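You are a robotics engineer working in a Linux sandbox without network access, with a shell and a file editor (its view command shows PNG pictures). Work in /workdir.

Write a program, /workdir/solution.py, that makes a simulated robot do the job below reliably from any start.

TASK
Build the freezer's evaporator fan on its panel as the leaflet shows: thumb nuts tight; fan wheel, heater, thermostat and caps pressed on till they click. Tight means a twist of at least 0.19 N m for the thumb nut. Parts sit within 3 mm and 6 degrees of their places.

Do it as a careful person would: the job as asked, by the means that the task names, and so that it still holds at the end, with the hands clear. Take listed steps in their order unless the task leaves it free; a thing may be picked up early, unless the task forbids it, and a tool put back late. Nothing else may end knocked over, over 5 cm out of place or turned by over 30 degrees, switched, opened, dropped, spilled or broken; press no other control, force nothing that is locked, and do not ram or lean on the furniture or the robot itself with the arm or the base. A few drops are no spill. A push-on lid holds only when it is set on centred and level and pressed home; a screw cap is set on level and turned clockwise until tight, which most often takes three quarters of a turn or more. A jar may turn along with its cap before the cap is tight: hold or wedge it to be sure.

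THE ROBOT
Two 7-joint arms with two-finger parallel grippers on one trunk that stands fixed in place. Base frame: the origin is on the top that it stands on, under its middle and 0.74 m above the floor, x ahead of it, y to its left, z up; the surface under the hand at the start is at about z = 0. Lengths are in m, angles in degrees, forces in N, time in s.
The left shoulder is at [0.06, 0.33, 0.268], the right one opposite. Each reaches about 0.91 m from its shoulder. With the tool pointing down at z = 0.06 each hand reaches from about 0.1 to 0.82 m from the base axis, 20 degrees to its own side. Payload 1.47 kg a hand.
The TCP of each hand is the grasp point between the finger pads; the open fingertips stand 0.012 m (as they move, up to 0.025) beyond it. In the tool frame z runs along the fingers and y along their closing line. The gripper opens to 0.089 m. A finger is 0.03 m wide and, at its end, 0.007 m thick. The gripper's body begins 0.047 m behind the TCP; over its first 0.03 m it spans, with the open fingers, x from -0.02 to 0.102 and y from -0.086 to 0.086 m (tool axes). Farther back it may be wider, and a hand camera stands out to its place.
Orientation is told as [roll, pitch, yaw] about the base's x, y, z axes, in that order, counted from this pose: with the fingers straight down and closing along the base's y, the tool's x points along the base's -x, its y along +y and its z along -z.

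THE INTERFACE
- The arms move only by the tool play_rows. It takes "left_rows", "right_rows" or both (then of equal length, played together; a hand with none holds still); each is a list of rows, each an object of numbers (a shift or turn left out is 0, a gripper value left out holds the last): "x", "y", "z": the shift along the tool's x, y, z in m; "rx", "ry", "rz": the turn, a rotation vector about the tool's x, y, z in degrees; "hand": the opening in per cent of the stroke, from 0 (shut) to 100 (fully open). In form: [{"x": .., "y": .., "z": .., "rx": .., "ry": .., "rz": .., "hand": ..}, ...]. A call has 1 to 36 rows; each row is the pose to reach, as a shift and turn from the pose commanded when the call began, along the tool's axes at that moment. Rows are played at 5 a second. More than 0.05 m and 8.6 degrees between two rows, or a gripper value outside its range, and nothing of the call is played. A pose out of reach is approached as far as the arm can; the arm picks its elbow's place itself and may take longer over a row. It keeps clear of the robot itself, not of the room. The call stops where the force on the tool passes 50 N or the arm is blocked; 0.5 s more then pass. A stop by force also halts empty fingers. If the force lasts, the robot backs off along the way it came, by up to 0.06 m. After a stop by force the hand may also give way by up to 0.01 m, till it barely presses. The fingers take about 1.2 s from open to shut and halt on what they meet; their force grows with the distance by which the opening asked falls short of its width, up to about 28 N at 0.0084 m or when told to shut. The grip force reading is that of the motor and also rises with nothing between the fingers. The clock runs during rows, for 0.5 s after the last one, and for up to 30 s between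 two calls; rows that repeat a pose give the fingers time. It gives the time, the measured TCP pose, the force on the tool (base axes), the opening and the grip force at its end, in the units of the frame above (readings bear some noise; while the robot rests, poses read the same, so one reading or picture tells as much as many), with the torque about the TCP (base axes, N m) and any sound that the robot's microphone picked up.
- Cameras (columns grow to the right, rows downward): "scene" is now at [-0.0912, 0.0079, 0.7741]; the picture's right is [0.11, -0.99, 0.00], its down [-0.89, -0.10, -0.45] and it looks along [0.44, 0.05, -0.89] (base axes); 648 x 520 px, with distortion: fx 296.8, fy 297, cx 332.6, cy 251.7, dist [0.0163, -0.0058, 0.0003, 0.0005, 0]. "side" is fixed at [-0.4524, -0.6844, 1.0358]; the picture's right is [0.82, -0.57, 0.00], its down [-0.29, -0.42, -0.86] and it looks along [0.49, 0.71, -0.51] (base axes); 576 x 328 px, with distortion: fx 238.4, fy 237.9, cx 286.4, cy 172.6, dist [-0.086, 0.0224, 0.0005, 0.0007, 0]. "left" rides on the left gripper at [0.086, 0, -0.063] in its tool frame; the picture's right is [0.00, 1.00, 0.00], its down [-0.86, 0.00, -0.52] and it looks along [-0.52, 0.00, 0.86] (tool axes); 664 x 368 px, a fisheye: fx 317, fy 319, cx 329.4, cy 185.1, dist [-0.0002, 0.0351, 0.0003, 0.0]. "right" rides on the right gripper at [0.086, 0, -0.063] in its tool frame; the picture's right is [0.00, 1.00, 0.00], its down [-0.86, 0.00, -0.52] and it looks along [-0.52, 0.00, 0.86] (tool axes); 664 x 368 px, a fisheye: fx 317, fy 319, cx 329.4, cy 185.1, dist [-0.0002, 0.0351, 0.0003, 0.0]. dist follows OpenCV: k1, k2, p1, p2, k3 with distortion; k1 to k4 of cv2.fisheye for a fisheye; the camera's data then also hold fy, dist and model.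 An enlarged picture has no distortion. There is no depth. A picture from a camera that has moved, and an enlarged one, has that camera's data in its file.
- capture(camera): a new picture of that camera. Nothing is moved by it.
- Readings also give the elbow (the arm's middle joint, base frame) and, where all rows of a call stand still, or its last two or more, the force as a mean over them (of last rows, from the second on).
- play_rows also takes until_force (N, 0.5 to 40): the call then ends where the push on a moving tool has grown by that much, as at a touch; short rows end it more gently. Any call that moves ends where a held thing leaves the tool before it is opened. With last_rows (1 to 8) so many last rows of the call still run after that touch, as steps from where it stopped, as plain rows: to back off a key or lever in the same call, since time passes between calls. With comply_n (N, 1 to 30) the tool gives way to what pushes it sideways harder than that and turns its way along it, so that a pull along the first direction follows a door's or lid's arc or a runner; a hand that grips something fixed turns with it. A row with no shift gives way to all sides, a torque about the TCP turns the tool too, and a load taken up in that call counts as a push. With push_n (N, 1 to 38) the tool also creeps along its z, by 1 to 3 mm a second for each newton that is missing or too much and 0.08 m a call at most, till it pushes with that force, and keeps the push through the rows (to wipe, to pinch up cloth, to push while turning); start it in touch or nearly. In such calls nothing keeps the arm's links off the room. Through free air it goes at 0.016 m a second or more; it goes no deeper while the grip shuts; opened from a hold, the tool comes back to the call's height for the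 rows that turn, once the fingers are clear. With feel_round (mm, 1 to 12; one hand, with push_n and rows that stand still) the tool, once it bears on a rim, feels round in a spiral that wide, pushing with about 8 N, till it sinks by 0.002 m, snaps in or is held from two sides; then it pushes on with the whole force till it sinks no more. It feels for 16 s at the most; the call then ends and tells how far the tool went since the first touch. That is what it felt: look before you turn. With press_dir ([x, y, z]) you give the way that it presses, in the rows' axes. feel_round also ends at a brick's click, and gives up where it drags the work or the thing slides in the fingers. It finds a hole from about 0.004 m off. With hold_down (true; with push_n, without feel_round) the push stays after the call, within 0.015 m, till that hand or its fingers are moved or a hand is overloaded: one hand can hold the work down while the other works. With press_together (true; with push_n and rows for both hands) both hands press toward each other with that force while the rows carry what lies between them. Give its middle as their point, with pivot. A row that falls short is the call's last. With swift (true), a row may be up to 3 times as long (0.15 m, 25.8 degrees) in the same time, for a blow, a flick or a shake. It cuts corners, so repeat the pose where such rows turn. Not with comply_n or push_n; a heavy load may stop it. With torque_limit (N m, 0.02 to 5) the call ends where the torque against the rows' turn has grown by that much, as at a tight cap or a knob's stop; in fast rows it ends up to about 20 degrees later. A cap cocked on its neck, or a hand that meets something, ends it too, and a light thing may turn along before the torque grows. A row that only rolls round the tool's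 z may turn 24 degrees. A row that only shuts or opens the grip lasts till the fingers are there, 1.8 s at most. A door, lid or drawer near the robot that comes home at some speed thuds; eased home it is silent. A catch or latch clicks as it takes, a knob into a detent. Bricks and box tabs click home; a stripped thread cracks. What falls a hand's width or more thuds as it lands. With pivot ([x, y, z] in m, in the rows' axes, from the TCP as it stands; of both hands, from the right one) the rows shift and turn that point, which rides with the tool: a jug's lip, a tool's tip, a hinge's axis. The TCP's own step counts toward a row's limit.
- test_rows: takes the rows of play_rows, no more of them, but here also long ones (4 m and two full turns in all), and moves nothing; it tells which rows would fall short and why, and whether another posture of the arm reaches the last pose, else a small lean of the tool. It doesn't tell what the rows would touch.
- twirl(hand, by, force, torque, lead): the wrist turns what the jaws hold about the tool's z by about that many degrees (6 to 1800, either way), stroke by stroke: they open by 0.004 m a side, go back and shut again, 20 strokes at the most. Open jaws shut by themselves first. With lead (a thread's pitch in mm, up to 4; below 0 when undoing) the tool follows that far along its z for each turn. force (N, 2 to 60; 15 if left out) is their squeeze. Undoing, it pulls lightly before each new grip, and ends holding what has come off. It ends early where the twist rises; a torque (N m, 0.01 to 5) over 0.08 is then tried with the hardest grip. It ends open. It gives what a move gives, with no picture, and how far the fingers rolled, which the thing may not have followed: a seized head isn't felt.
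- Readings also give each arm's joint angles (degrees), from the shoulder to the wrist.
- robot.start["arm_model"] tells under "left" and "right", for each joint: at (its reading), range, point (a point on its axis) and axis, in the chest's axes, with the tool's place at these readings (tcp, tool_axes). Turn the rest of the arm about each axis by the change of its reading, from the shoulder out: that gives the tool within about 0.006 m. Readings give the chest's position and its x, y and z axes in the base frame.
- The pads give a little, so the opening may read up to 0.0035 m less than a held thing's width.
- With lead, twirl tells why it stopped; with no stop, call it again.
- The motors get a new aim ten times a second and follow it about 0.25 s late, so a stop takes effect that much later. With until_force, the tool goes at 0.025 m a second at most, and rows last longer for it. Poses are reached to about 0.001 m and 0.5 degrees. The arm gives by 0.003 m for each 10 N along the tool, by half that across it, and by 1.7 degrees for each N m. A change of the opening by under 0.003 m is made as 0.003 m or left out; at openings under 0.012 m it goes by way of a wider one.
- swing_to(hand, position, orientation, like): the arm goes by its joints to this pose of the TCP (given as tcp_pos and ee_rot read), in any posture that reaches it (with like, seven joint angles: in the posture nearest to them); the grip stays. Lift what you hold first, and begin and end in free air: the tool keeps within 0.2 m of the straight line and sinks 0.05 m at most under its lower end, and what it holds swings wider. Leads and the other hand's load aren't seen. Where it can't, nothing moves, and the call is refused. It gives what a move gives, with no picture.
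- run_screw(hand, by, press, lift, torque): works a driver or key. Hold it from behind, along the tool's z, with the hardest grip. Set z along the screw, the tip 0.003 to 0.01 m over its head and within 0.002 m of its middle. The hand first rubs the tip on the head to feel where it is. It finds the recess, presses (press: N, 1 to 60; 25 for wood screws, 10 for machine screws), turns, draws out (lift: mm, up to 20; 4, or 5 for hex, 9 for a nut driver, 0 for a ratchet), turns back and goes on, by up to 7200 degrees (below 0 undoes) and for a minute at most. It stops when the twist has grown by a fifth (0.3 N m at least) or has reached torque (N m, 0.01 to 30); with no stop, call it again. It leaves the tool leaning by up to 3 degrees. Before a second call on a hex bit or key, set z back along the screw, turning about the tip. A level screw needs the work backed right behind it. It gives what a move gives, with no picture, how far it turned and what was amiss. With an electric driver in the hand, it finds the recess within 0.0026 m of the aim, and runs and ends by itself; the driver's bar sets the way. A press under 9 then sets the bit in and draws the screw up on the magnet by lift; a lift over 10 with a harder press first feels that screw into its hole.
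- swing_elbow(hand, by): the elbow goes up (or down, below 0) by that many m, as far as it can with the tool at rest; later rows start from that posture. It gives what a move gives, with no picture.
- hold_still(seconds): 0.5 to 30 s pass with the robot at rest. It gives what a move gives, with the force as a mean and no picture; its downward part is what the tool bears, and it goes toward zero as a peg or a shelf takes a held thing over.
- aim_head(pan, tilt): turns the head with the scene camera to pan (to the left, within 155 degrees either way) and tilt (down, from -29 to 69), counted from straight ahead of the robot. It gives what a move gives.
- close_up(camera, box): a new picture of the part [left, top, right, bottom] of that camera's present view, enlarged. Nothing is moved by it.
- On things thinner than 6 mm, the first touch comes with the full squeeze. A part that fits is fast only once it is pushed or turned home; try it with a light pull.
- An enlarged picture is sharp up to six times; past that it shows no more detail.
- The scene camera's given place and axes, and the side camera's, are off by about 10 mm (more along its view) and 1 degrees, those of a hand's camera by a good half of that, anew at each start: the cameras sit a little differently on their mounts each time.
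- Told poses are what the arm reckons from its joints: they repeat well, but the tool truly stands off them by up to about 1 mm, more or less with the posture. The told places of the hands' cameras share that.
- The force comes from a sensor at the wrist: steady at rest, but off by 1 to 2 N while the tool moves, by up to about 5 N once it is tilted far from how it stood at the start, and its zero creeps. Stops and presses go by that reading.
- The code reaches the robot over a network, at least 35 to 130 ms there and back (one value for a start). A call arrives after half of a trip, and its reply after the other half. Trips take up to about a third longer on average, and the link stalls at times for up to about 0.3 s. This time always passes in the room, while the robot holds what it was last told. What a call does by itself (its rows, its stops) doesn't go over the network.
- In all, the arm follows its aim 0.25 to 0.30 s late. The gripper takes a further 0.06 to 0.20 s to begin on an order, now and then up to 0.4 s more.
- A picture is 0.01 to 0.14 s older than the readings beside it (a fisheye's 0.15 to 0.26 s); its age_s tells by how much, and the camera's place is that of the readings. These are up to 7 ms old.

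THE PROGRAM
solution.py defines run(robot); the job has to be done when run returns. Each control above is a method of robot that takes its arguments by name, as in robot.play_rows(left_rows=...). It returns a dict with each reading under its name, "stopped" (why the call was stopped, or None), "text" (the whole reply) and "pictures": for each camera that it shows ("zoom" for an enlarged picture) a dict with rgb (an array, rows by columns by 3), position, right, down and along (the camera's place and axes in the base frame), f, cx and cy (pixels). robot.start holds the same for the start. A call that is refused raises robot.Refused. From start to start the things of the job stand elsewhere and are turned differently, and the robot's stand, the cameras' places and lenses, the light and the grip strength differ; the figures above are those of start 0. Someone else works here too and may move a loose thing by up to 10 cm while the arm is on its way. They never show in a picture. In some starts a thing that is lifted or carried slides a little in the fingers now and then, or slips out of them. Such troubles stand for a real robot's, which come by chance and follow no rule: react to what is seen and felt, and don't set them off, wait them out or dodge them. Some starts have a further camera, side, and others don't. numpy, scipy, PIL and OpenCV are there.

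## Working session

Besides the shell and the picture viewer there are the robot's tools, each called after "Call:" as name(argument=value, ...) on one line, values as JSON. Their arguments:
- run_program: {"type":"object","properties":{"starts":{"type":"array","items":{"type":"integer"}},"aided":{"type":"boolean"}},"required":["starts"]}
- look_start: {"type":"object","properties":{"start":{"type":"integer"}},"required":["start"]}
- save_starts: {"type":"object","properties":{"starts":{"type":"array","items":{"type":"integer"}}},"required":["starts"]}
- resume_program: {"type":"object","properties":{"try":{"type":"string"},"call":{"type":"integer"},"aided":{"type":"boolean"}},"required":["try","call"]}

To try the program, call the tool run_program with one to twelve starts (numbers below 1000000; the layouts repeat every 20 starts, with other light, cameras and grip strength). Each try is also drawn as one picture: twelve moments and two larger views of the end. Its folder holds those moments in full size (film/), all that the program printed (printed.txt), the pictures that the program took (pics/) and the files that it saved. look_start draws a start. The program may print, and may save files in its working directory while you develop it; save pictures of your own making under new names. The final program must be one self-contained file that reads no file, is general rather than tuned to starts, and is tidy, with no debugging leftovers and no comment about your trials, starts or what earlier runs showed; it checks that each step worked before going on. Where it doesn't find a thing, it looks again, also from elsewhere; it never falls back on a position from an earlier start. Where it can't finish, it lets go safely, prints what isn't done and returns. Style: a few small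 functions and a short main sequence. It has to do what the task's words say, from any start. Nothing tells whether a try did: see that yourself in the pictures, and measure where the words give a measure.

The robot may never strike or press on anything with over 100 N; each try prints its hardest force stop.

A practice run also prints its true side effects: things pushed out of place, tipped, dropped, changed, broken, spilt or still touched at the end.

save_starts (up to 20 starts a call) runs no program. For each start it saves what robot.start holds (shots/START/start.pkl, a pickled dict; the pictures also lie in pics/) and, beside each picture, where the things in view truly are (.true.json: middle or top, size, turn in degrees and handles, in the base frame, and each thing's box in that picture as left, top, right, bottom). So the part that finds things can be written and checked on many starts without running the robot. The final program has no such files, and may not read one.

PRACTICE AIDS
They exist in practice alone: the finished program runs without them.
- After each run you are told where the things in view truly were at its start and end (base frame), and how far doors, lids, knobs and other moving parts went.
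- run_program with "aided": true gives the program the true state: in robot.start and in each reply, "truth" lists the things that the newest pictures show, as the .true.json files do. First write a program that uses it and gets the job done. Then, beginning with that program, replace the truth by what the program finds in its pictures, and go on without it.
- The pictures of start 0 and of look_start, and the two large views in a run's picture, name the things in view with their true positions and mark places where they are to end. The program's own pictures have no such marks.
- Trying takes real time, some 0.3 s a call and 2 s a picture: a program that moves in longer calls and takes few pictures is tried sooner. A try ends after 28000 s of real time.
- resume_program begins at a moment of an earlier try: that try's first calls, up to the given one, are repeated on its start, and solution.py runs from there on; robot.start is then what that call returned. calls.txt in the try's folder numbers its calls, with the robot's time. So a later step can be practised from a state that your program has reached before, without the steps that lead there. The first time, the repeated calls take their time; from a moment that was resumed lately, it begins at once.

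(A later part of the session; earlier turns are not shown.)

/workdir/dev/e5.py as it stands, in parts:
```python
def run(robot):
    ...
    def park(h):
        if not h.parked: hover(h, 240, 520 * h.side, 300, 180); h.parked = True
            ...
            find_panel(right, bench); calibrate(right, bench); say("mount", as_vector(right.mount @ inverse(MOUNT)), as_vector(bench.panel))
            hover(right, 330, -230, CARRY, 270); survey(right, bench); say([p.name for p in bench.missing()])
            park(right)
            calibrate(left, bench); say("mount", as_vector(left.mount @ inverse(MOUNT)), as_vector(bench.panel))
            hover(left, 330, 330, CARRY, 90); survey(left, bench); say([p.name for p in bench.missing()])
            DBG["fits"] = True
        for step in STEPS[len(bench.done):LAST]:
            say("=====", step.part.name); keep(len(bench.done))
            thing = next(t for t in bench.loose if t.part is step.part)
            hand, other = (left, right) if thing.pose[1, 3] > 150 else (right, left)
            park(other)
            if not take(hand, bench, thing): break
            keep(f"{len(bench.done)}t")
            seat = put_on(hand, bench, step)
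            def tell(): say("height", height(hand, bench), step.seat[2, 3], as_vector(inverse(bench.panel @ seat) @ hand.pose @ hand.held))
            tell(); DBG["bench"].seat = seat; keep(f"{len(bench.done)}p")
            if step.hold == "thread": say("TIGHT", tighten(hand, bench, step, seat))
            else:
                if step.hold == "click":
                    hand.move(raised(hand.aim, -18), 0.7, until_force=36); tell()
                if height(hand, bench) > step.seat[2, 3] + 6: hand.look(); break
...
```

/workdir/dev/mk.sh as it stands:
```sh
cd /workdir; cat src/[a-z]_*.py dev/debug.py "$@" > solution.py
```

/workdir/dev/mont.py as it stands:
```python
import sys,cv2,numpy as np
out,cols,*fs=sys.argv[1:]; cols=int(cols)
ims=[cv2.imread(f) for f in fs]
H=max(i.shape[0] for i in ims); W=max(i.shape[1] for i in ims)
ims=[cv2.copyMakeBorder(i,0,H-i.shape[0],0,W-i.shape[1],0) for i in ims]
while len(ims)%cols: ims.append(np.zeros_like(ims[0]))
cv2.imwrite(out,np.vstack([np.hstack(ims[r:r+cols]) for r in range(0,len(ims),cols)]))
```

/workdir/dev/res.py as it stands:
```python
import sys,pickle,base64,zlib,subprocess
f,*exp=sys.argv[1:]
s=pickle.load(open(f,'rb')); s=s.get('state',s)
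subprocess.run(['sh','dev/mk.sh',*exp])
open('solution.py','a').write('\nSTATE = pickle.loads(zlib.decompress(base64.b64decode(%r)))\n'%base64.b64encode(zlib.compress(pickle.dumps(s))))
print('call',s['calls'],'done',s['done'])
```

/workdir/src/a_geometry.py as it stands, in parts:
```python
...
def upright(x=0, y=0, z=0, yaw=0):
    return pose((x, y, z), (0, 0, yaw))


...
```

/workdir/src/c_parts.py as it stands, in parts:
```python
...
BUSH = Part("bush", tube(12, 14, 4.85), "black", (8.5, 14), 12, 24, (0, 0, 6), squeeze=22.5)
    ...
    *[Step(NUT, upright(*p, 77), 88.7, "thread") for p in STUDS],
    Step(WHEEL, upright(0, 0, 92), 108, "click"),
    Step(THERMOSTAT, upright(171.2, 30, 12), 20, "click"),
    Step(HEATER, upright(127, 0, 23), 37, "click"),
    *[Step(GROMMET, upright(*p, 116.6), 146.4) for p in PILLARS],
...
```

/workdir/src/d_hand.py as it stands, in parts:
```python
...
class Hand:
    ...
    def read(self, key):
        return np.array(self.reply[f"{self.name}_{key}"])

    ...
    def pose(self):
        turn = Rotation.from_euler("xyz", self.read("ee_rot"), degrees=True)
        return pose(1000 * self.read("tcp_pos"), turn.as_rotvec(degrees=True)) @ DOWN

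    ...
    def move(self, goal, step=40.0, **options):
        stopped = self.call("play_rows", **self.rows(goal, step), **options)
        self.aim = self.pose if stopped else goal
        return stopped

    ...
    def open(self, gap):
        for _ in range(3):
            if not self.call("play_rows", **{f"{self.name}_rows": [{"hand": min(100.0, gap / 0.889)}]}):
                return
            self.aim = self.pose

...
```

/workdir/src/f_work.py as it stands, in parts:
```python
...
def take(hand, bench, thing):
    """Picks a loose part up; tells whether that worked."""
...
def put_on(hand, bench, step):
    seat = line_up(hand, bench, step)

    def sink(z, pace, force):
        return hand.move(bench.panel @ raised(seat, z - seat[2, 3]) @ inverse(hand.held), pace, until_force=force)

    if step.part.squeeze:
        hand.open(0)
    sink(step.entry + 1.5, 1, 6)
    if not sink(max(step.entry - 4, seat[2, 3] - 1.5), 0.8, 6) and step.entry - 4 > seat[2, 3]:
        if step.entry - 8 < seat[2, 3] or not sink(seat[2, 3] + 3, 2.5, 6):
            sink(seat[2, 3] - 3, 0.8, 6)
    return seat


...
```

```bash
cd /workdir; sed -n '/===== fan wheel/,$p' runs/022_start3/log.txt | cut -c1-200 | sed 's/  */ /g; s/play_rows //'; grep -E "twirl|TIGHT" runs/022_start3/log.txt | sed 's/.*gap//' | cut -c1-120
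```

```text
[300 802s] ===== fan wheel
[301 804s] swing_to left [239.6 519.7 299.8] [0.1, 0.2, 179.8] F [0.3, -0.3, 0.0] gap 36.0 [-48 -44 1 142 1 82 -48]
[302 806s] swing_to right [ 412.4 -329.7 437. ] [0.0, 49.9, 180.0] F [1.3, -1.2, -0.3] gap 88.8 [ 0 -60 0 150 0 40 0]
[303 808s] swing_to right [ 433.2 -319.8 529.2] [-73.8, 37.3, 115.5] F [1.8, -2.0, 0.4] gap 88.8 [ 0 -60 0 150 49 20 1]
[304 810s] swing_to right [ 432.7 -330.9 537.5] [-93.0, -9.8, 107.4] F [1.7, -2.3, 0.6] gap 88.8 [ 0 -60 0 150 100 18 1]
[305 812s] swing_to right [ 431. -348.3 510.7] [-104.0, -54.0, 107.0] F [1.7, -2.9, 0.2] gap 88.8 [ -2 -60 1 150 144 11 3]
[306 813s] swing_to right [ 350.5 -394.5 359. ] [-36.2, -54.6, 30.6] F [1.2, -2.1, -0.3] gap 88.8 [ 1 -60 0 151 157 -30 4]
[307 816s] swing_to right [ 220.8 -214.8 245. ] [-0.1, 0.1, 60.5] F [-0.2, -0.9, -0.2] gap 88.8 [ 93 -34 -36 139 160 -71 8]
[310 819s] right [ 220.9 -214.9 244.9] [0.0, 0.0, 60.4] F [0.0, -0.8, -0.4] gap 34.4 
[311 820s] right [ 220.5 -216.1 89.9] [0.1, 0.1, 60.5] F [0.2, -0.6, -0.2] gap 34.4 
[312 820s] fit fan wheel 0.82/484 [ 219.76 -214.68 5.15 -0.03 -0.02 0.52] d [-0.86 1.12 -0.61 -0.02 -0.01 -0.1 ]
[313 824s] right {'until_force': 6} [ 219.9 -215.2 48.8] [0.1, 0.1, 60.5] F [0.0, -0.8, -0.1] gap 34.4 
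[314 825s] right [ 219.9 -215.1 48.9] [0.1, 0.0, 60.5] F [-0.1, -0.7, 0.0] gap 23.6 
[315 825s] fit fan wheel 0.80/357 [ 219.9 -214.92 5.01 -0.15 -0.17 0.46] d [ 0.14 -0.24 -0.14 -0.12 -0.15 -0.06]
[316 827s] right [ 219.8 -214.7 69.2] [0.1, 0.0, 60.5] F [0.3, -0.5, -0.7] gap 23.6 
[317 829s] right [ 219.8 -214.9 244.5] [0.0, 0.0, 60.4] F [0.2, -0.8, -0.5] gap 23.6 
[318 832s] swing_to right [ 350.6 -394.8 359.6] [-35.9, -54.5, 30.6] F [1.3, -1.8, -0.3] gap 23.6 [ 2 -60 0 150 157 -30 4]
[319 833s] swing_to right [ 431.6 -347.9 511.2] [-104.0, -54.0, 107.1] F [1.7, -2.7, 0.2] gap 23.6 [ 0 -60 0 150 145 10 0]
[320 835s] swing_to right [ 433.1 -330.8 536.7] [-93.0, -9.6, 107.3] F [1.7, -2.5, 0.5] gap 23.6 [ -1 -60 0 150 100 18 0]
[321 837s] swing_to right [ 432.8 -319.9 528.8] [-74.2, 37.2, 115.1] F [1.6, -1.9, 0.2] gap 23.6 [ 0 -60 0 150 50 19 0]
[322 839s] swing_to right [ 412.8 -330.3 437. ] [0.2, 50.0, -179.9] F [1.1, -1.2, -0.2] gap 23.6 [ 0 -60 0 150 0 40 0]
[323 842s] swing_to right [289.3 86.5 245.5] [0.4, 0.1, -117.1] F [0.3, -0.5, -0.5] gap 23.6 [ 95 0 -34 114 0 66 -2]
[325 842s] fit fan wheel 0.75/357 [ 289.39 86.14 201.42 0.16 0.16 -177.2 ] d [-0.21 -0.26 -0.33 0.02 0.04 -0.06]
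[326 842s] fit PANEL_DETAILS 0.81/380 [291.09 87.33 0.05 0.16 -0.09 -86.11] d [-0.24 0.17 -0.14 0.09 0.12 -0. ]
[327 844s] right [290.5 86.9 179.8] [0.3, -0.1, -116.0] F [0.1, -0.9, -0.3] gap 23.6 
[328 844s] fit fan wheel 0.74/357 [ 290.47 86.43 135.73 -0.17 -0.05 -176.08] d [-0.06 -0.14 -0.13 -0.01 0.03 0.02]
[329 844s] fit PANEL_DETAILS 0.79/482 [290.63 86.34 -0.37 0.01 -0.02 -86.17] d [-0.46 -0.99 -0.42 -0.06 0.13 -0.06]
[330 846s] right [290.7 86.2 156.4] [0.4, -0.1, -116.0] F [0.0, -0.5, -0.5] gap 23.6 
[331 846s] fit fan wheel 0.62/359 [ 290.91 86.06 112.56 -0.25 -0.99 -175.55] d [ 0.12 0.24 0.08 -0.57 0.12 0.52]
[332 846s] fit PANEL_DETAILS 0.84/510 [291.12 86.17 -0.05 0.07 -0.19 -86.16] d [ 0.49 -0.18 0.32 -0.06 -0.15 0.01]
[333 849s] right {'until_force': 6} [290.6 85.7 153.5] [0.6, 0.6, -116.6] F [0.1, -0.7, -0.5] gap 23.6 
[334 851s] right {'until_force': 6} [290.4 85.9 147.8] [0.6, 0.6, -116.7] F [0.1, -0.5, -0.7] gap 23.6 
[335 853s] right {'until_force': 6} [290.3 86.1 138.8] [0.6, 0.6, -116.6] F [0.1, -0.5, 0.3] gap 23.6 
[336 855s] right {'until_force': 6} [290.4 86.2 138.5] [0.5, 0.6, -116.7] F [0.1, -0.8, 0.8] gap 23.6 stopped in row 6 (right hand): TOUCH
[336 855s] height 94.8518726410318 92.0 [-0.16 -0.33 2.85 0. 0.09 -0.1 ]
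[337 861s] right {'until_force': 36} [289.8 89.1 135.7] [0.2, 1.1, -116.5] F [-5.9, -7.0, 28.2] gap 23.6 heard: snap
[337 861s] height 92.06409352198898 92.0 [ 0.26 -3.72 0.06 -0.58 0.08 0.1 ]
[338 863s] right [290.1 88.2 135.6] [0.1, 1.1, -116.5] F [0.5, -0.6, -0.4] gap 34.4 
[339 865s] right [290. 86. 145.5] [0.3, 0.6, -116.5] F [0.2, -0.8, -0.5] gap 34.4 
[340 865s] fit PANEL_DETAILS 0.77/620 [290.74 86.59 0.32 0.07 -0.1 -86.09] d [-0.38 0.42 0.36 0.05 0.06 0.07]
[341 865s] fit fan wheel 0.72/441 [ 290.76 87.34 93.57 -0.22 -0.74 -176.95] d [ 0.19 0.73 1.26 -0.47 0.23 -0.87]
[341 865s] SEATED [-0.24 -0.71 1.26 0.45 -0.27 -0.87]
[342 867s] right [290.6 85.4 245. ] [0.4, 0.6, -116.6] F [0.1, -0.6, -0.2] gap 34.4 
[342 867s] ===== thermostat
[343 870s] swing_to right [ 340.7 -347.4 245.1] [-0.1, 0.2, 90.0] F [0.5, -0.6, -0.5] gap 34.4 [ -4 -39 1 148 0 71 86]
[346 872s] right [ 340.8 -347.2 245.2] [-0.1, 0.2, 90.1] F [0.4, -0.5, -0.4] gap 34.4 
[347 874s] right [ 339.1 -345.6 78.5] [-0.1, 0.1, 90.2] F [0.1, -0.8, -0.2] gap 34.4 
[348 874s] fit thermostat 0.98/326 [ 339.96 -344.59 5.37 -0.06 -0.03 0. ] d [ 0.5 1.07 1.53 -0.06 -0.03 -0. ]
[349 877s] right {'until_force': 6} [ 339.9 -344.6 39.7] [-0.1, 0.1, 90.2] F [0.1, -0.8, -0.2] gap 34.4 
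[350 879s] right [ 339.9 -344.6 39.7] [-0.1, 0.1, 90.2] F [0.2, -0.6, -0.2] gap 22.8 
[351 879s] fit thermostat 0.83/320 [ 339.79 -344.31 5.89 0.23 -0.03 0. ] d [-0.17 0.28 0.52 0.29 0. 0. ]
[352 881s] right [ 339.5 -344.7 59.5] [-0.1, 0.1, 90.2] F [0.2, -0.7, -0.5] gap 22.8 
[353 883s] right [ 340. -345.1 245.6] [-0.1, 0.2, 90.1] F [0.2, -0.8, -0.5] gap 22.8 
[354 886s] swing_to right [332.8 -82.6 245.3] [0.0, 0.5, 139.1] F [0.3, -0.7, -0.3] gap 22.8 [ 40 -20 3 134 0 66 83]
[356 886s] fit thermostat 0.81/321 [332.68 -82.74 211.55 -0.25 -0.28 48.9 ] d [ 0.44 -0.39 0.58 0.06 -0.26 0. ]
[357 886s] fit PANEL_DETAILS 0.71/410 [290.42 85.93 -0.03 0.2 -0.11 -86.24] d [ 0.12 -0.51 0.15 -0.16 -0.06 0.11]
[358 890s] right [331.8 -83.4 82.7] [0.0, 0.4, 139.1] F [0.0, -0.8, -0.4] gap 22.8 
[359 890s] fit thermostat 0.84/320 [331.64 -83.51 48.99 -0.06 -0.04 48.9 ] d [ 0.42 -0.36 0.58 0. 0.21 -0. ]
[360 890s] fit PANEL_DETAILS 0.81/243 [289.14 86.69 0.24 0.04 -0.05 -86.15] d [-1.28 0.75 0.26 -0.07 0.13 0.09]
[361 892s] right [331.6 -82.6 59.3] [0.0, 0.4, 139.1] F [0.3, -0.6, -0.5] gap 22.8 
[362 892s] fit thermostat 0.82/319 [331.5 -82.77 25.64 -0.23 -0.15 48.9 ] d [ 0.49 -0.4 0.58 -0.11 -0.17 0. ]
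[363 892s] fit PANEL_DETAILS 0.77/181 [289.14 86.58 0.03 0. -0.09 -86.18] d [-0.01 -0.11 -0.2 -0.05 -0. -0.02]
[364 895s] right {'until_force': 6} [331.5 -82.4 55.7] [0.0, 0.4, 139.1] F [0.2, -1.0, -0.3] gap 22.8 
[365 896s] right {'until_force': 6} [331.3 -82.3 54.4] [0.0, 0.4, 139.1] F [0.2, -0.7, 0.0] gap 22.8 stopped in row 4 (right hand): TOUCH
[365 896s] height 19.966977572997664 12.0 [ 0.29 -0.18 7.97 -0.18 -0.04 0.08]
[366 902s] right {'until_force': 36} [330.9 -81.8 48. ] [0.3, 0.3, 139.2] F [-11.3, -9.5, 29.6] gap 22.8 heard: snap
[366 902s] height 13.57046264277946 12.0 [ 0.22 0.52 1.57 -0.08 0.26 0.18]
[367 904s] right [330.8 -82. 47.9] [0.3, 0.3, 139.2] F [0.4, -0.7, -0.4] gap 34.4 
[368 906s] right [331.5 -82.2 61.7] [0.2, 0.4, 139.2] F [0.4, -0.7, -0.3] gap 34.4 
[369 906s] fit PANEL_DETAILS 0.71/219 [289.17 86.66 0.36 0.1 -0.11 -86.09] d [ 0.04 0.08 0.32 0.05 -0.07 0.08]
[370 906s] fit thermostat 0.93/302 [330.36 -81.86 13.94 0.45 0.59 48.9 ] d [-0.38 0.24 1.47 0.16 0.83 -0. ]
[370 906s] SEATED [-0.07 0.44 1.47 0.73 0.43 -0. ]
[371 908s] right [331.9 -83.3 245. ] [0.1, 0.1, 139.1] F [0.3, -0.9, -0.5] gap 34.4 
[371 908s] ===== heater
[372 911s] swing_to right [ 367.7 -382.4 245.1] [0.0, -0.1, -179.7] F [0.5, -0.6, -0.4] gap 34.4 [ -9 -32 0 143 0 69 -10]
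[375 914s] right [ 367.7 -382.3 244.9] [0.0, -0.1, -179.8] F [0.5, -0.5, -0.4] gap 23.2 
[376 916s] right [ 368.1 -382.3 71.1] [-0.1, -0.2, -179.7] F [0.3, -0.6, -0.2] gap 23.2 
[377 916s] fit heater 0.86/266 [ 368.08 -381.31 11.52 -0.01 -0.01 90.45] d [-0.25 0.82 0.69 0. -0. -0.04]
[378 918s] right {'until_force': 6} [ 368.2 -381.2 31.5] [-0.1, -0.1, -179.7] F [0.3, -0.6, -0.2] gap 23.2 
[379 920s] right [ 368.2 -381.2 31.6] [-0.1, -0.1, -179.7] F [0.4, -0.7, 0.0] gap 12.0 
[380 920s] fit heater 0.87/236 [ 368.26 -381.24 11.61 -0.08 -0.08 90.57] d [ 0.18 0.07 0.09 0. -0.1 0.12]
[381 922s] right [ 368.3 -381.4 51.6] [-0.1, -0.1, -179.7] F [0.3, -0.6, -0.6] gap 12.0 
[382 924s] right [ 368.2 -381.7 245.6] [0.0, -0.1, -179.8] F [0.7, -0.9, -0.6] gap 12.0 
[383 926s] swing_to right [297.7 -39.7 245.3] [-0.1, -0.2, -176.5] F [0.5, -1.0, -0.6] gap 12.0 [ 49 -19 1 133 1 66 47]
[385 926s] fit heater 0.85/236 [297.66 -39.76 225.13 0.09 0.09 93.78] d [ 0.04 -0.01 -0.09 -0.01 0.12 0.01]
[386 926s] fit PANEL_DETAILS 0.79/367 [290.69 86.62 0.32 0.18 -0.06 -86.18] d [-0.56 -0.02 -0.47 -0.08 0.23 -0. ]
[387 928s] right [299.3 -40.2 85.1] [-0.3, 0.0, -176.4] F [0.4, -0.5, -0.5] gap 12.0 
[388 928s] fit heater 0.79/236 [299.4 -40.15 65.07 0.02 -0.3 93.9 ] d [ 0.17 0.04 0.22 0.01 -0.09 0.02]
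[389 928s] fit PANEL_DETAILS 0.84/226 [289.87 86.52 0.67 0.21 -0.01 -86.13] d [-0.82 -0.1 0.35 0.05 0.02 0.05]
[390 931s] right [298.2 -40. 62.6] [-0.3, 0.0, -176.4] F [0.4, -0.8, -0.5] gap 12.0 
[391 931s] fit heater 0.81/238 [298.54 -39.93 42.93 -0.12 -0.46 93.89] d [ 0.34 0.03 0.45 0.01 -0.19 -0.02]
[392 931s] fit PANEL_DETAILS 0.84/198 [289.78 86.87 0.93 0.25 -0.03 -86.15] d [-0.1 0.35 0.26 0.02 -0.04 -0.02]
[393 934s] right {'until_force': 6} [298.2 -40.1 59. ] [-0.3, 0.0, -176.4] F [0.4, -0.6, -0.8] gap 12.0 
[394 936s] right {'until_force': 6} [298.3 -39.9 54. ] [-0.3, 0.0, -176.4] F [0.4, -0.6, -0.3] gap 12.0 
[395 937s] right {'until_force': 6} [298.6 -40.1 48. ] [-0.3, 0.0, -176.4] F [0.6, -1.2, 0.1] gap 12.0 heard: snap stopped in row 4 (right hand): TOUCH
[395 937s] height 27.605196267213117 23.0 [-0.16 -0.61 4.61 -0.18 -0.06 0.04]
[396 942s] right {'until_force': 36} [298.9 -40. 47.1] [-0.1, 0.0, -176.4] F [1.3, -0.7, -0.6] gap 12.0 stopped in row 22 (right hand): TOUCH
[396 942s] height 26.704115528664 23.0 [-0.16 -0.92 3.7 -0.18 0.14 0.04]
[397 944s] right [298.9 -40. 47. ] [-0.2, 0.0, -176.4] F [0.4, -0.6, -0.3] gap 23.2 
[398 945s] right [298.4 -39.6 72.6] [-0.2, 0.0, -176.4] F [0.5, -0.7, -0.5] gap 23.2 
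[399 945s] fit PANEL_DETAILS 0.75/296 [289.81 86.65 0.88 0.21 0. -86.12] d [ 0.03 -0.22 -0.04 -0. 0.05 0.03]
[400 945s] fit heater 0.73/266 [298.91 -40.04 28.36 -0.15 -0.37 93.89] d [ 0.56 0.07 4.77 0.01 -0.2 0.01]
[400 945s] SEATED [ 0.04 -0.57 4.77 -0.2 0. 0.01]
[401 948s] right [298.8 -40.7 245.6] [-0.1, 0.0, -176.5] F [0.4, -0.6, -0.4] gap 23.2 
[401 948s] ===== grommet
[402 950s] swing_to right [ 413.2 -330. 436.8] [-0.3, 49.9, 179.7] F [1.5, -1.2, -0.2] gap 23.2 [ 0 -60 0 150 0 40 0]
[403 952s] swing_to right [ 433. -320. 529.6] [-73.8, 37.2, 115.4] F [1.8, -1.8, 0.5] gap 23.2 [ 0 -60 0 150 49 20 1]
[404 954s] swing_to right [ 433.3 -330.4 537.3] [-92.9, -9.5, 107.0] F [2.1, -2.1, 0.4] gap 23.2 [ -1 -60 1 150 100 17 0]
[405 956s] swing_to right [ 431.6 -348.1 510.9] [-104.1, -53.7, 107.4] F [2.3, -2.7, 0.2] gap 23.2 [ -2 -60 1 151 143 11 3]
[406 958s] swing_to right [ 350.7 -394.9 359.8] [-36.6, -54.5, 30.9] F [1.7, -1.7, 0.0] gap 23.2 [ 2 -60 1 150 156 -30 4]
[407 960s] swing_to right [ 186.3 -297.1 244.9] [0.3, -0.1, -30.1] F [0.5, -0.5, -0.2] gap 23.2 [ 52 -43 -18 148 167 -73 72]
[408 960s] test right hand would fall short: row 6, 7 (row 6: the arm would meet the robot's body; short by 0.015 m and 0.0 degrees; no clear posture reaches the last pose from here; it does with the 
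[409 965s] swing_to right [ 185.2 -298. 244.5] [0.2, -0.2, 179.9] F [0.3, -0.6, 0.0] gap 23.2 [ 57 -44 -20 149 166 -74 -134]
[410 965s] test right hand would fall short: row 2, 3, 4, 5, 6, 7 (row 2: the arm would meet the robot's body; short by 0.022 m and 0.0 degrees; another posture of the arm reaches the last pose)
[411 966s] swing_to right [ 185.5 -297.8 245.5] [0.1, -0.1, -164.9] F [0.3, -0.6, -0.2] gap 23.2 [ 57 -44 -20 149 166 -74 -149]
[412 966s] test right hand would fall short: row 6 (row 6: the arm would meet the robot's body; short by 0.022 m and 0.0 degrees; another posture of the arm reaches the last pose)
[413 967s] swing_to right [ 185.4 -297.8 245.5] [0.1, -0.1, -150.1] F [0.3, -0.5, -0.3] gap 23.2 [ 57 -44 -20 149 165 -75 -163]
[414 967s] test right hand would fall short: row 2, 3, 4, 5, 6, 7 (row 2: the arm would meet the robot's body; short by 0.024 m and 0.0 degrees; another posture of the arm reaches the last pose)
[415 969s] swing_to right [ 185.3 -297.6 245.3] [0.0, 0.0, 165.0] F [0.6, -0.6, -0.5] gap 23.2 [ 56 -44 -20 149 166 -74 -120]
[418 971s] right [ 185.3 -297.6 245.3] [0.0, 0.0, 165.2] F [0.6, -0.6, -0.4] gap 27.2 
[419 974s] right [ 184.2 -296.9 71.1] [-0.1, 0.0, 165.2] F [0.3, -0.5, -0.3] gap 27.2 
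[420 974s] fit grommet 1.00/287 [ 184.4 -296.11 5.07 -0.03 -0.05 -0. ] d [-0.03 1.18 1.15 -0.03 -0.05 0. ]
[421 978s] right {'until_force': 6} [ 184.2 -296.2 32.6] [0.0, -0.1, 165.3] F [0.5, -0.6, -0.2] gap 27.2 
[422 979s] right [ 184.2 -296.2 32.6] [0.0, -0.1, 164.8] F [0.4, -0.5, -0.3] gap 15.2 
[423 979s] fit grommet 0.94/214 [ 183.2 -296.15 4.79 -0.32 0.01 0. ] d [-1.2 -0.04 -0.28 -0.29 0.06 0. ]
[424 981s] right [ 184.8 -296. 52.2] [-0.1, 0.0, 164.8] F [0.4, -0.4, -0.3] gap 15.2 
[425 983s] right [ 184.4 -296. 245. ] [0.0, 0.1, 165.1] F [0.5, -0.9, -0.1] gap 15.2 
[426 987s] swing_to right [ 350.9 -394.8 359.8] [-36.0, -54.5, 30.7] F [1.5, -1.6, -0.1] gap 15.2 [ 2 -60 0 150 158 -30 3]
[427 989s] swing_to right [ 431.8 -347.6 511.1] [-103.8, -53.8, 106.8] F [1.8, -2.5, 0.2] gap 15.2 [ 0 -60 0 150 146 10 -1]
[428 991s] swing_to right [ 433.9 -330.8 536.9] [-93.1, -9.4, 107.2] F [1.9, -2.3, 0.5] gap 15.2 [ -1 -60 0 150 101 18 -1]
[429 993s] swing_to right [ 433. -319.5 528.7] [-74.1, 36.9, 115.4] F [1.8, -2.0, 0.5] gap 15.2 [ 0 -60 0 150 50 20 0]
[430 994s] swing_to right [ 413. -330.1 437.2] [-0.3, 49.9, 179.8] F [1.5, -1.4, -0.3] gap 15.2 [ 0 -60 0 150 0 40 0]
[431 997s] swing_to right [220.5 146.6 245. ] [-0.2, -0.5, -56.2] F [0.5, -0.9, -0.2] gap 15.2 [ 62 6 10 107 -1 68 -51]
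[432 997s] test right hand would fall short: row 1, 2, 3, 4 (row 1: the arm would meet the other arm; short by 0.025 m and 0.0 degrees; another posture of the arm reaches the last pose)
[433 998s] swing_to right [220.8 146.4 245.1] [0.0, -0.2, -71.3] F [0.5, -0.8, -0.3] gap 15.2 [ 62 6 10 107 -1 67 -36]
[435 998s] fit grommet 0.96/213 [221.41 145.28 217.02 -0.54 -0.48 123.9 ] d [ 0.18 -0.5 -0.55 0.06 -0.27 0. ]
[436 998s] fit PANEL_DETAILS 0.82/285 [291.82 86.98 0.25 0.14 -0.27 -86.18] d [-0.2 0.26 -0.07 0.1 0.06 -0.03]
[437 1000s] right [222.5 148.1 202.2] [-0.2, -0.3, -71.3] F [0.2, -0.6, -0.3] gap 15.2 
[438 1000s] fit grommet 0.97/212 [223.04 146.87 174.08 -0.51 -0.29 123.9 ] d [ 0.11 -0.31 -0.32 0.03 -0.05 0. ]
[439 1000s] fit PANEL_DETAILS 0.87/246 [291.46 87. 0.01 0.06 -0.14 -86.22] d [-0.36 0.02 -0.24 0.03 0.14 -0.04]
[440 1003s] right [223.4 147.8 178.8] [-0.7, -0.2, -71.3] F [0.2, -1.0, -0.3] gap 15.2 
[441 1003s] fit grommet 0.98/212 [223.7 146.5 150.64 -0. 0.05 123.9 ] d [ 0.11 -0.32 -0.31 0.02 -0.01 -0. ]
[442 1003s] fit PANEL_DETAILS 0.83/200 [291.69 86.97 0.15 0.05 -0.12 -86.2 ] d [ 0.23 -0.03 0.14 0. 0.02 0.03]
[443 1005s] right [223.3 147.8 178.9] [-0.7, -0.2, -71.3] F [0.4, -0.9, -0.3] gap 12.8 
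[444 1007s] right {'until_force': 6} [223.2 147.9 175.7] [-0.7, -0.2, -71.3] F [0.3, -0.8, -0.3] gap 12.8 
[445 1009s] right {'until_force': 6} [223.4 147.9 171.9] [-0.7, -0.2, -71.2] F [-0.5, -2.5, 3.2] gap 12.4 
[446 1011s] right {'until_force': 6} [223.2 147.3 159.8] [-0.7, -0.1, -71.3] F [0.2, -0.2, -0.6] gap 14.9 stopped in row 8 (right hand): TOUCH
[446 1011s] height 131.9443540180338 116.6 [-0.32 0.15 15.34 0.08 -0.17 0.1 ]
 36.0  fingers rolled: 720.0 strokes: 6
 36.0  fingers rolled: 720.0 strokes: 6
 36.0  fingers rolled: 720.0 strokes: 6
 36.0  fingers rolled: 185.0 strokes: 4 stopped: the twist at the wrist rose to the torque asked for
 36.0  fingers rolled: 1.0 strokes: 2 stopped: the twist at the wrist rose to the torque asked for
[295 794s] TIGHT True
```

```bash
cd /workdir/runs/022_start3; ls v04*.jpg | tail -3; python3 ../../dev/mont.py ../../viz/a.png 3 v0341.jpg v0370.jpg v0399.jpg v0400.jpg v0442.jpg v0447.jpg
```

```text
v0441.jpg
v0442.jpg
v0447.jpg
```

View /workdir/viz/a.png

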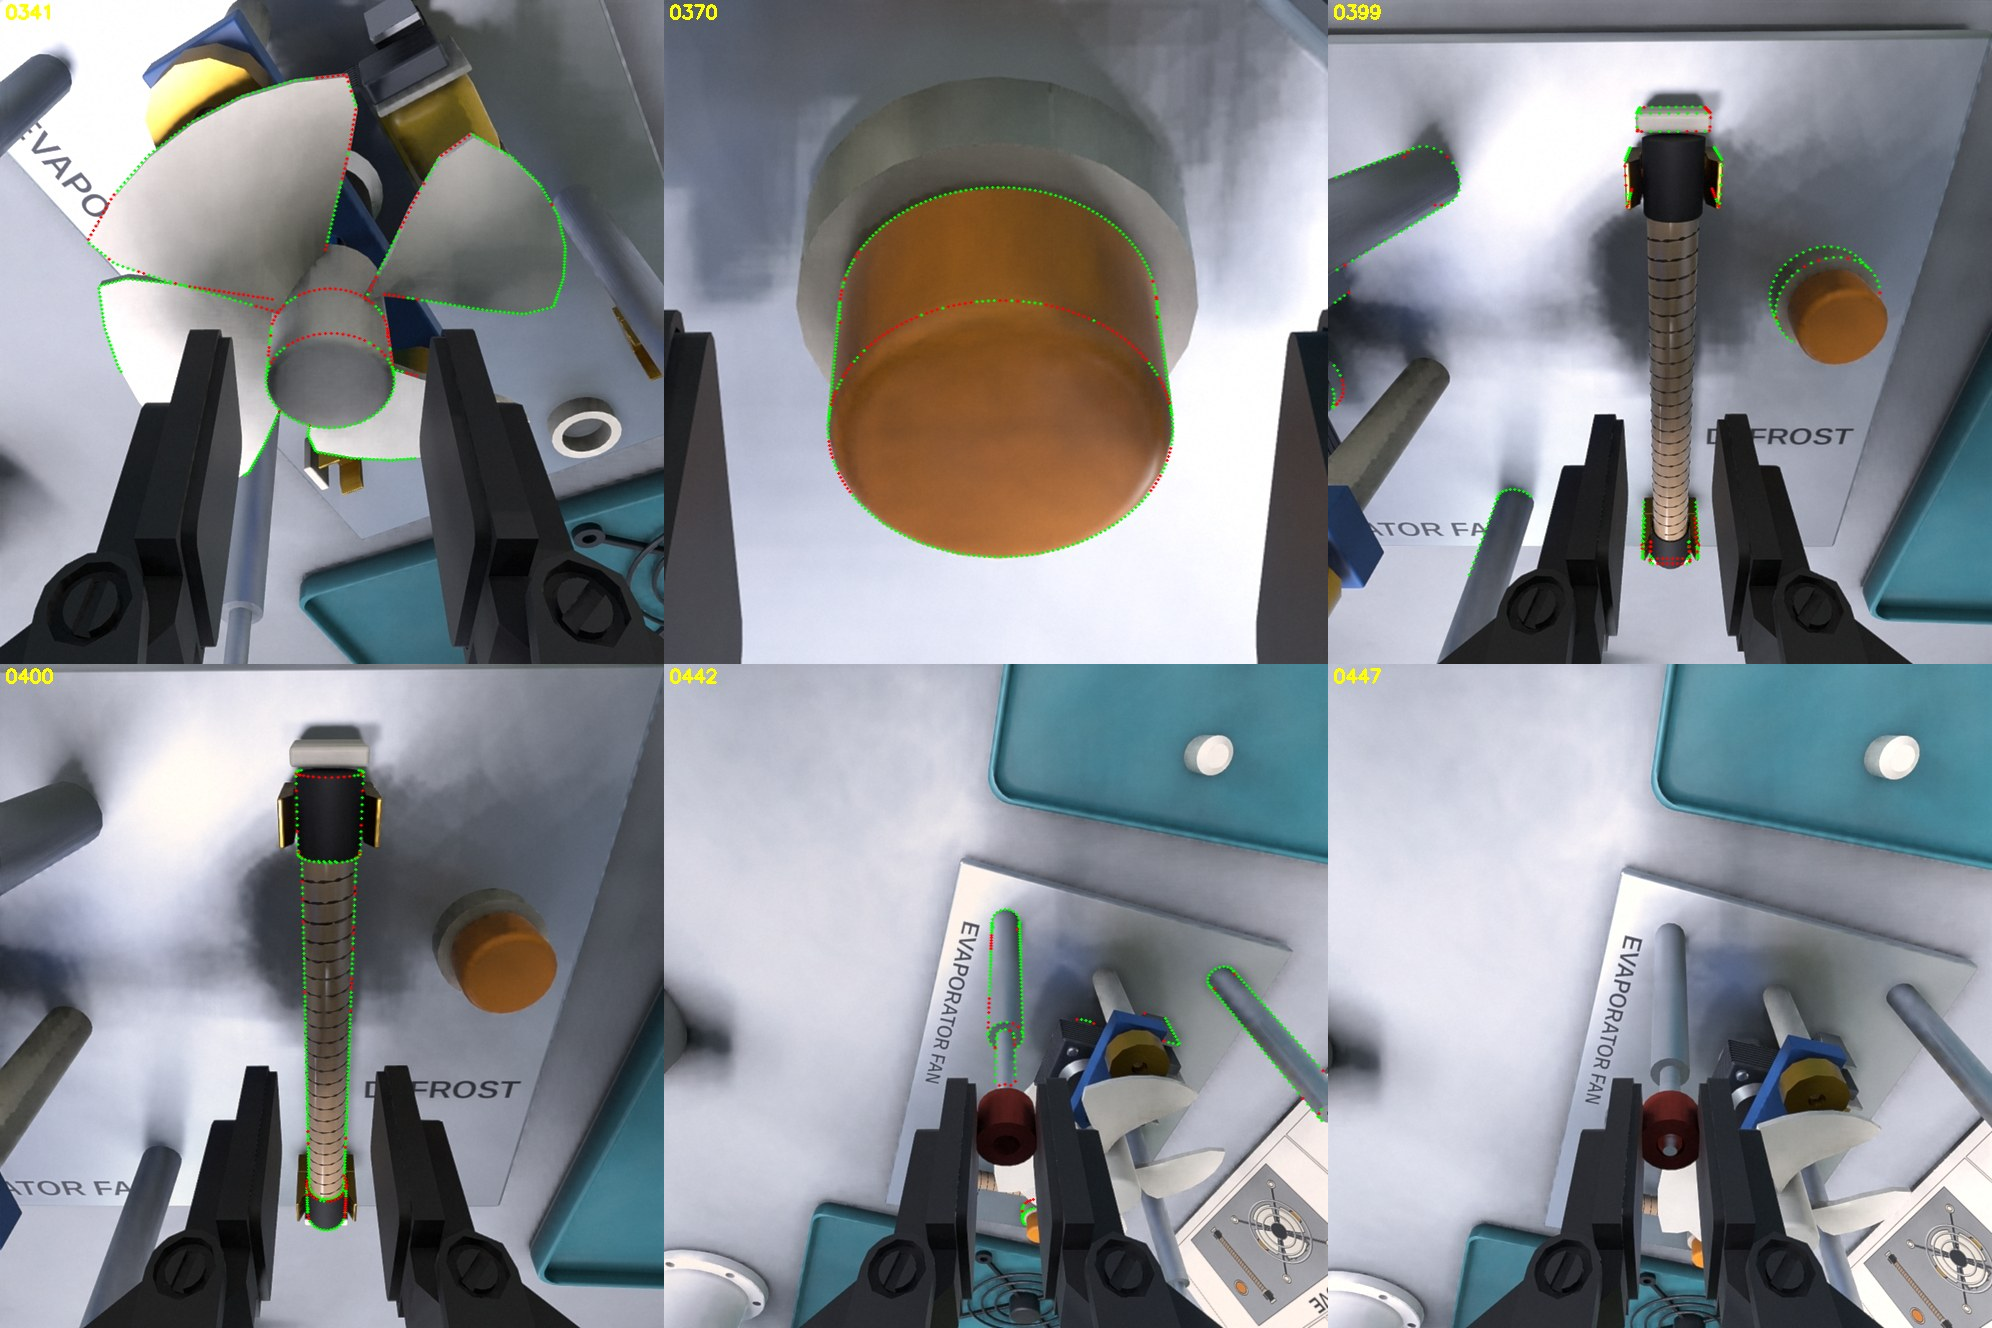

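```bash
cd /workdir; python3 - <<'E'
p='dev/e5.py'; s=open(p).read()
s=s.replace('''            thing = next(t for t in bench.loose if t.part is step.part)
            hand, other = (left, right) if thing.pose[1, 3] > 150 else (right, left)
            park(other)
            if not take(hand, bench, thing): break
''','''            hand = left if left.part else right
            if not hand.part:
                thing = next(t for t in bench.loose if t.part is step.part)
                hand, other = (left, right) if thing.pose[1, 3] > 150 else (right, left)
                park(other)
                if not take(hand, bench, thing): break
''')
open(p,'w').write(s)
p='src/f_work.py'; s=open(p).read()
s=s.replace("    if step.part.squeeze:\n","    if step.part is BUSH:\n")
open(p,'w').write(s)
p='src/c_parts.py'; s=open(p).read()
s=s.replace("upright(0, 0, 92), 108","upright(0, 0, 93.2), 108").replace("upright(171.2, 30, 12), 20","upright(171.2, 30, 13.4), 20").replace("upright(127, 0, 23), 37","upright(127, 0, 27.7), 37")
open(p,'w').write(s)
E
python3 dev/res.py runs/022_start3/s_11t.pkl dev/e5.py
```

```text
call 425 done 11
```

Call:
resume_program(try="022_start3", call=425)

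```text
start 3: the program ran to its end; ended at 1399 s after 300 calls; force stops 0; side effects: none; picture: runs/023_start3/film.png
truly, at the start (base frame, m): fan panel middle [0.294, 0.031, 0.073], turned -87.0 degrees; motor bush middle [0.312, 0.434, 0.011], turned -81.0 degrees; motor bush middle [0.321, 0.377, 0.011], turned -81.0 degrees; fan motor middle [0.367, 0.298, 0.053], turned -81.0 degrees; long spacer middle [0.371, 0.445, 0.032], turned -81.0 degrees; long spacer middle [0.379, 0.39, 0.032], turned -81.0 degrees; motor strap middle [0.221, 0.301, 0.009], turned -81.0 degrees; fan guard middle [0.376, -0.24, 0.012], turned -90.0 degrees; red grommet middle [0.251, -0.379, 0.01], turned -62.0 degrees; red grommet middle [0.238, -0.332, 0.01], turned -115.0 degrees; red grommet middle [0.221, -0.298, 0.01], turned -90.0 degrees; red grommet middle [0.184, -0.296, 0.01], turned 157.0 degrees; thumb nut middle [0.255, 0.422, 0.011], turned -81.0 degrees; thumb nut middle [0.2, 0.414, 0.011], turned -81.0 degrees; evaporator fan wheel middle [0.22, -0.214, 0.019], turned -90.0 degrees; push cap middle [0.271, 0.339, 0.014], turned -81.0 degrees
truly, at the end (base frame, m): fan panel middle [0.295, 0.031, 0.073], turned -87.0 degrees; motor bush middle [0.292, 0.087, 0.061], turned -170.0 degrees; fan motor middle [0.305, 0.088, 0.063], turned -87.0 degrees; long spacer middle [0.289, 0.133, 0.04], turned -154.0 degrees; long spacer middle [0.294, 0.041, 0.04], turned -79.0 degrees; motor strap middle [0.291, 0.087, 0.073], turned -86.0 degrees; fan guard middle [0.292, 0.086, 0.136], turned 3.0 degrees; red grommet middle [0.351, 0.154, 0.122], turned 86.0 degrees; red grommet middle [0.359, 0.027, 0.122], turned 20.0 degrees; red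 grommet middle [0.232, 0.019, 0.122], turned 131.0 degrees; red grommet middle [0.224, 0.146, 0.122], turned -94.0 degrees; thumb nut middle [0.289, 0.132, 0.084], turned -30.0 degrees; thumb nut middle [0.294, 0.04, 0.084], turned -122.0 degrees; evaporator fan wheel middle [0.291, 0.087, 0.108], turned 92.0 degrees; push cap middle [0.231, 0.019, 0.142], turned 8.0 degrees; push cap middle [0.351, 0.154, 0.142], turned -170.0 degrees
```

```bash
cd /workdir; grep -E "=====|height|SEATED|heard|TOUCH|fit guard|fit cap|test" runs/023_start3/log.txt | cut -c1-200 | sed 's/  */ /g; s/play_rows //'
```

```text
[425 0s] ===== grommet
[432 997s] test right hand would fall short: row 1, 2, 3, 4 (row 1: the arm would meet the other arm; short by 0.025 m and 0.0 degrees; another posture of the arm reaches the last pose)
[446 1013s] height 114.6353332023034 116.6 [ 0.53 -0.6 -1.96 0.07 -0.24 0.12]
[450 1016s] SEATED [-0.71 -0.21 0.21 -0.06 -0.41 -0. ]
[451 1018s] ===== grommet
[487 1070s] height 113.64757660125849 116.6 [ 0.27 -0.29 -2.95 -0.09 -0.02 0.01]
[491 1073s] SEATED [ 0.56 0.38 0.45 -0.44 0.07 -0. ]
[492 1076s] ===== grommet
[527 1126s] height 114.01221174624997 116.6 [-0.3 -0.26 -2.59 -0.15 -0.21 -0.13]
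[531 1130s] SEATED [-0.54 0.24 -0.04 -0.25 -0.2 -0. ]
[532 1132s] ===== grommet
[568 1183s] height 114.8435062458387 116.6 [ 0.33 -0.47 -1.76 -0.21 0.02 -0.03]
[572 1186s] SEATED [ 0.52 -0.3 -0.41 -0.16 0.29 -0. ]
[573 1188s] ===== guard
[579 1195s] fit guard 0.71/953 [ 376.63 -239.69 5.88 -0. 0.15 0.31] d [-0.83 1.21 0.92 0. 0.1 -0.22]
[583 1199s] fit guard 0.70/1066 [ 376.22 -240.01 5.36 0.11 0.06 0.35] d [-0.41 -0.31 -0.51 0.11 -0.09 0.04]
[589 1205s] fit guard 0.76/1120 [289.72 86.62 212.47 -0.06 -0.46 94.12] d [ 0.21 -0.43 -0.3 0.07 -0.3 0.27]
[593 1208s] fit guard 0.77/1121 [290.76 86.74 172.47 -0.32 -0.26 93.69] d [ 0.16 -0.52 -0.51 -0. 0.05 -0.04]
[597 1211s] fit guard 0.75/1121 [291.37 85.83 150.55 -0.33 -0.25 93.7 ] d [ 0.18 -0.51 -0.53 -0.01 -0. 0.01]
[602 1220s] right {'until_force': 6} [290.9 86.7 161.8] [-0.2, -0.2, -71.6] F [-0.3, 0.4, 0.2] gap 30.8 stopped in row 7 (right hand): TOUCH
[602 1220s] height 130.26933000914732 128.6 [ 0.4 0.22 1.67 -0.14 0.13 -0.22]
[606 1223s] fit guard 0.77/977 [291.17 86.72 130.15 -0.36 -0.02 93.79] d [ 0.13 -0.07 1.72 -0.16 -0.19 0.01]
[606 1223s] SEATED [-0.08 -0.13 1.72 -0.18 0.18 0.01]
[607 1226s] ===== cap
[614 1235s] fit cap 0.97/396 [282.52 249.51 5.3 0.06 0.07 0. ] d [-0.68 -1.18 0.17 0.06 0.07 -0. ]
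[617 1239s] fit cap 0.96/330 [282.26 248.67 5.06 0.2 0.09 -0. ] d [-0.26 -0.84 -0.24 0.14 0.02 -0. ]
[622 1247s] fit cap 0.88/327 [ 223.49 146.15 216.79 -0.23 0.12 -146.2 ] d [ 0.1 0.04 -0.11 -0.04 0.01 0. ]
[625 1249s] fit cap 0.88/327 [ 223.45 146.4 173.88 0.23 0.09 -146.8 ] d [ 0.21 0.24 -0.35 -0.09 0.08 0. ]
[628 1252s] fit cap 0.87/327 [ 222.77 147.03 151.34 0.39 0.23 -146.8 ] d [ 0.09 0.11 -0.08 0.14 -0.09 -0. ]
[633 1260s] left {'until_force': 6} [224. 146.4 163. ] [0.1, -0.4, 48.1] F [-1.1, -0.2, 1.2] gap 14.9 stopped in row 7 (left hand): TOUCH
[633 1260s] height 134.42800883917786 132.6 [0.11 0.64 1.83 0.05 0.23 0.17]
[634 1266s] left {'until_force': 36} [223.6 146.6 156.7] [0.1, -0.4, 48.2] F [-11.3, 10.8, 29.4] gap 14.9 heard: snap
[634 1266s] height 128.12759266773116 132.6 [ 0.34 0.27 -4.47 0.05 0.23 0.27]
[638 1269s] fit cap 0.90/402 [ 223.31 146.7 133.97 0.39 0.39 -147.09] d [-0.39 -0.11 0.03 0.2 -0.24 -0. ]
[638 1269s] SEATED [ 0.39 -0.12 0.03 -0.04 0.31 0. ]
[639 1272s] ===== cap
[650 1287s] fit cap 0.96/397 [276.77 295.05 5.44 0.03 -0.09 -0. ] d [-1.06 -0.25 0.09 0.04 -0.09 0. ]
[653 1292s] fit cap 0.88/334 [277.58 294.68 5.66 0.32 -0.68 -0. ] d [ 0.82 -0.38 0.22 0.29 -0.59 0. ]
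[663 1308s] fit cap 0.85/333 [350.97 152.9 216.83 0.27 0.29 -87.4 ] d [ 0.03 0.05 0.09 0.07 0.01 -0. ]
[666 1310s] fit cap 0.85/332 [350.68 153.77 173.28 0.13 0.32 -87.4 ] d [ 0.15 0.12 0.18 -0.02 0.02 0. ]
[669 1312s] fit cap 0.81/333 [350.91 153.97 151.02 0.21 0.38 -87.4 ] d [ 0.32 0.22 0.36 0.09 -0.01 -0. ]
[674 1321s] left {'until_force': 6} [352.1 154.1 162.7] [-0.6, -0.2, -147.5] F [-0.6, -0.6, 1.0] gap 14.9 stopped in row 5 (left hand): TOUCH
[674 1321s] height 135.01638418212954 132.6 [ 0.25 0.23 2.42 -0.03 -0.18 -0.26]
[675 1327s] left {'until_force': 36} [352.5 154.1 157.6] [-0.6, -0.1, -147.5] F [-13.5, 7.4, 29.4] gap 14.9 heard: snap
[675 1327s] height 129.91560557639838 132.6 [ 0.26 0.68 -2.68 0.06 -0.13 -0.26]
[679 1330s] fit cap 0.95/467 [351.35 153.41 133.9 0.24 0.09 -87.13] d [ 0.31 0.01 1.13 0.1 -0.19 0. ]
[679 1330s] SEATED [0. 0.31 1.13 0.19 0.09 0. ]
[680 1332s] ===== cap
[691 1348s] fit cap 0.97/397 [270.02 339.65 5.32 0.06 -0.09 0. ] d [-0.27 -0.88 -0.47 0.05 -0.08 0. ]
[694 1352s] fit cap 0.90/325 [270.47 339.04 5.48 0.14 -0.11 0. ] d [ 0.44 -0.62 0.16 0.09 -0.03 0. ]
[704 1368s] fit cap 0.88/325 [229.55 18.94 217.21 0.03 -0.2 92.8 ] d [-0.05 -0.13 0.18 -0.09 -0.07 -0. ]
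[707 1370s] fit cap 0.88/324 [230.12 18.12 174.73 0.01 -0.15 92.9 ] d [-0.1 -0.17 0.18 -0.04 0.02 -0. ]
[710 1373s] fit cap 0.83/326 [230.08 18.42 152.2 0.07 -0.37 92.9 ] d [-0.11 -0.25 0.33 0.18 -0.1 0. ]
[715 1381s] left {'until_force': 6} [230.4 17.8 162.7] [-0.2, -0.3, 62.8] F [-0.3, -0.5, 1.4] gap 14.9 stopped in row 7 (left hand): TOUCH
[715 1381s] height 134.58563149078392 132.6 [-0.39 -0.31 1.99 -0.02 -0.03 0.04]
[716 1387s] left {'until_force': 36} [229.7 17. 156.5] [-0.4, -0.2, 62.8] F [-7.4, 9.8, 26.0] gap 14.9 heard: snap
[716 1387s] height 128.38975220658355 132.6 [-1.27 0.39 -4.21 -0.14 0.16 0.04]
[720 1390s] fit cap 0.92/466 [230.05 18.64 133.75 0.06 -0.02 92.84] d [-0.03 0.15 0.78 -0.14 0.21 0. ]
[720 1390s] SEATED [ 0.15 0.02 0.78 0.21 0.13 -0. ]
[721 1393s] ===== cap
```

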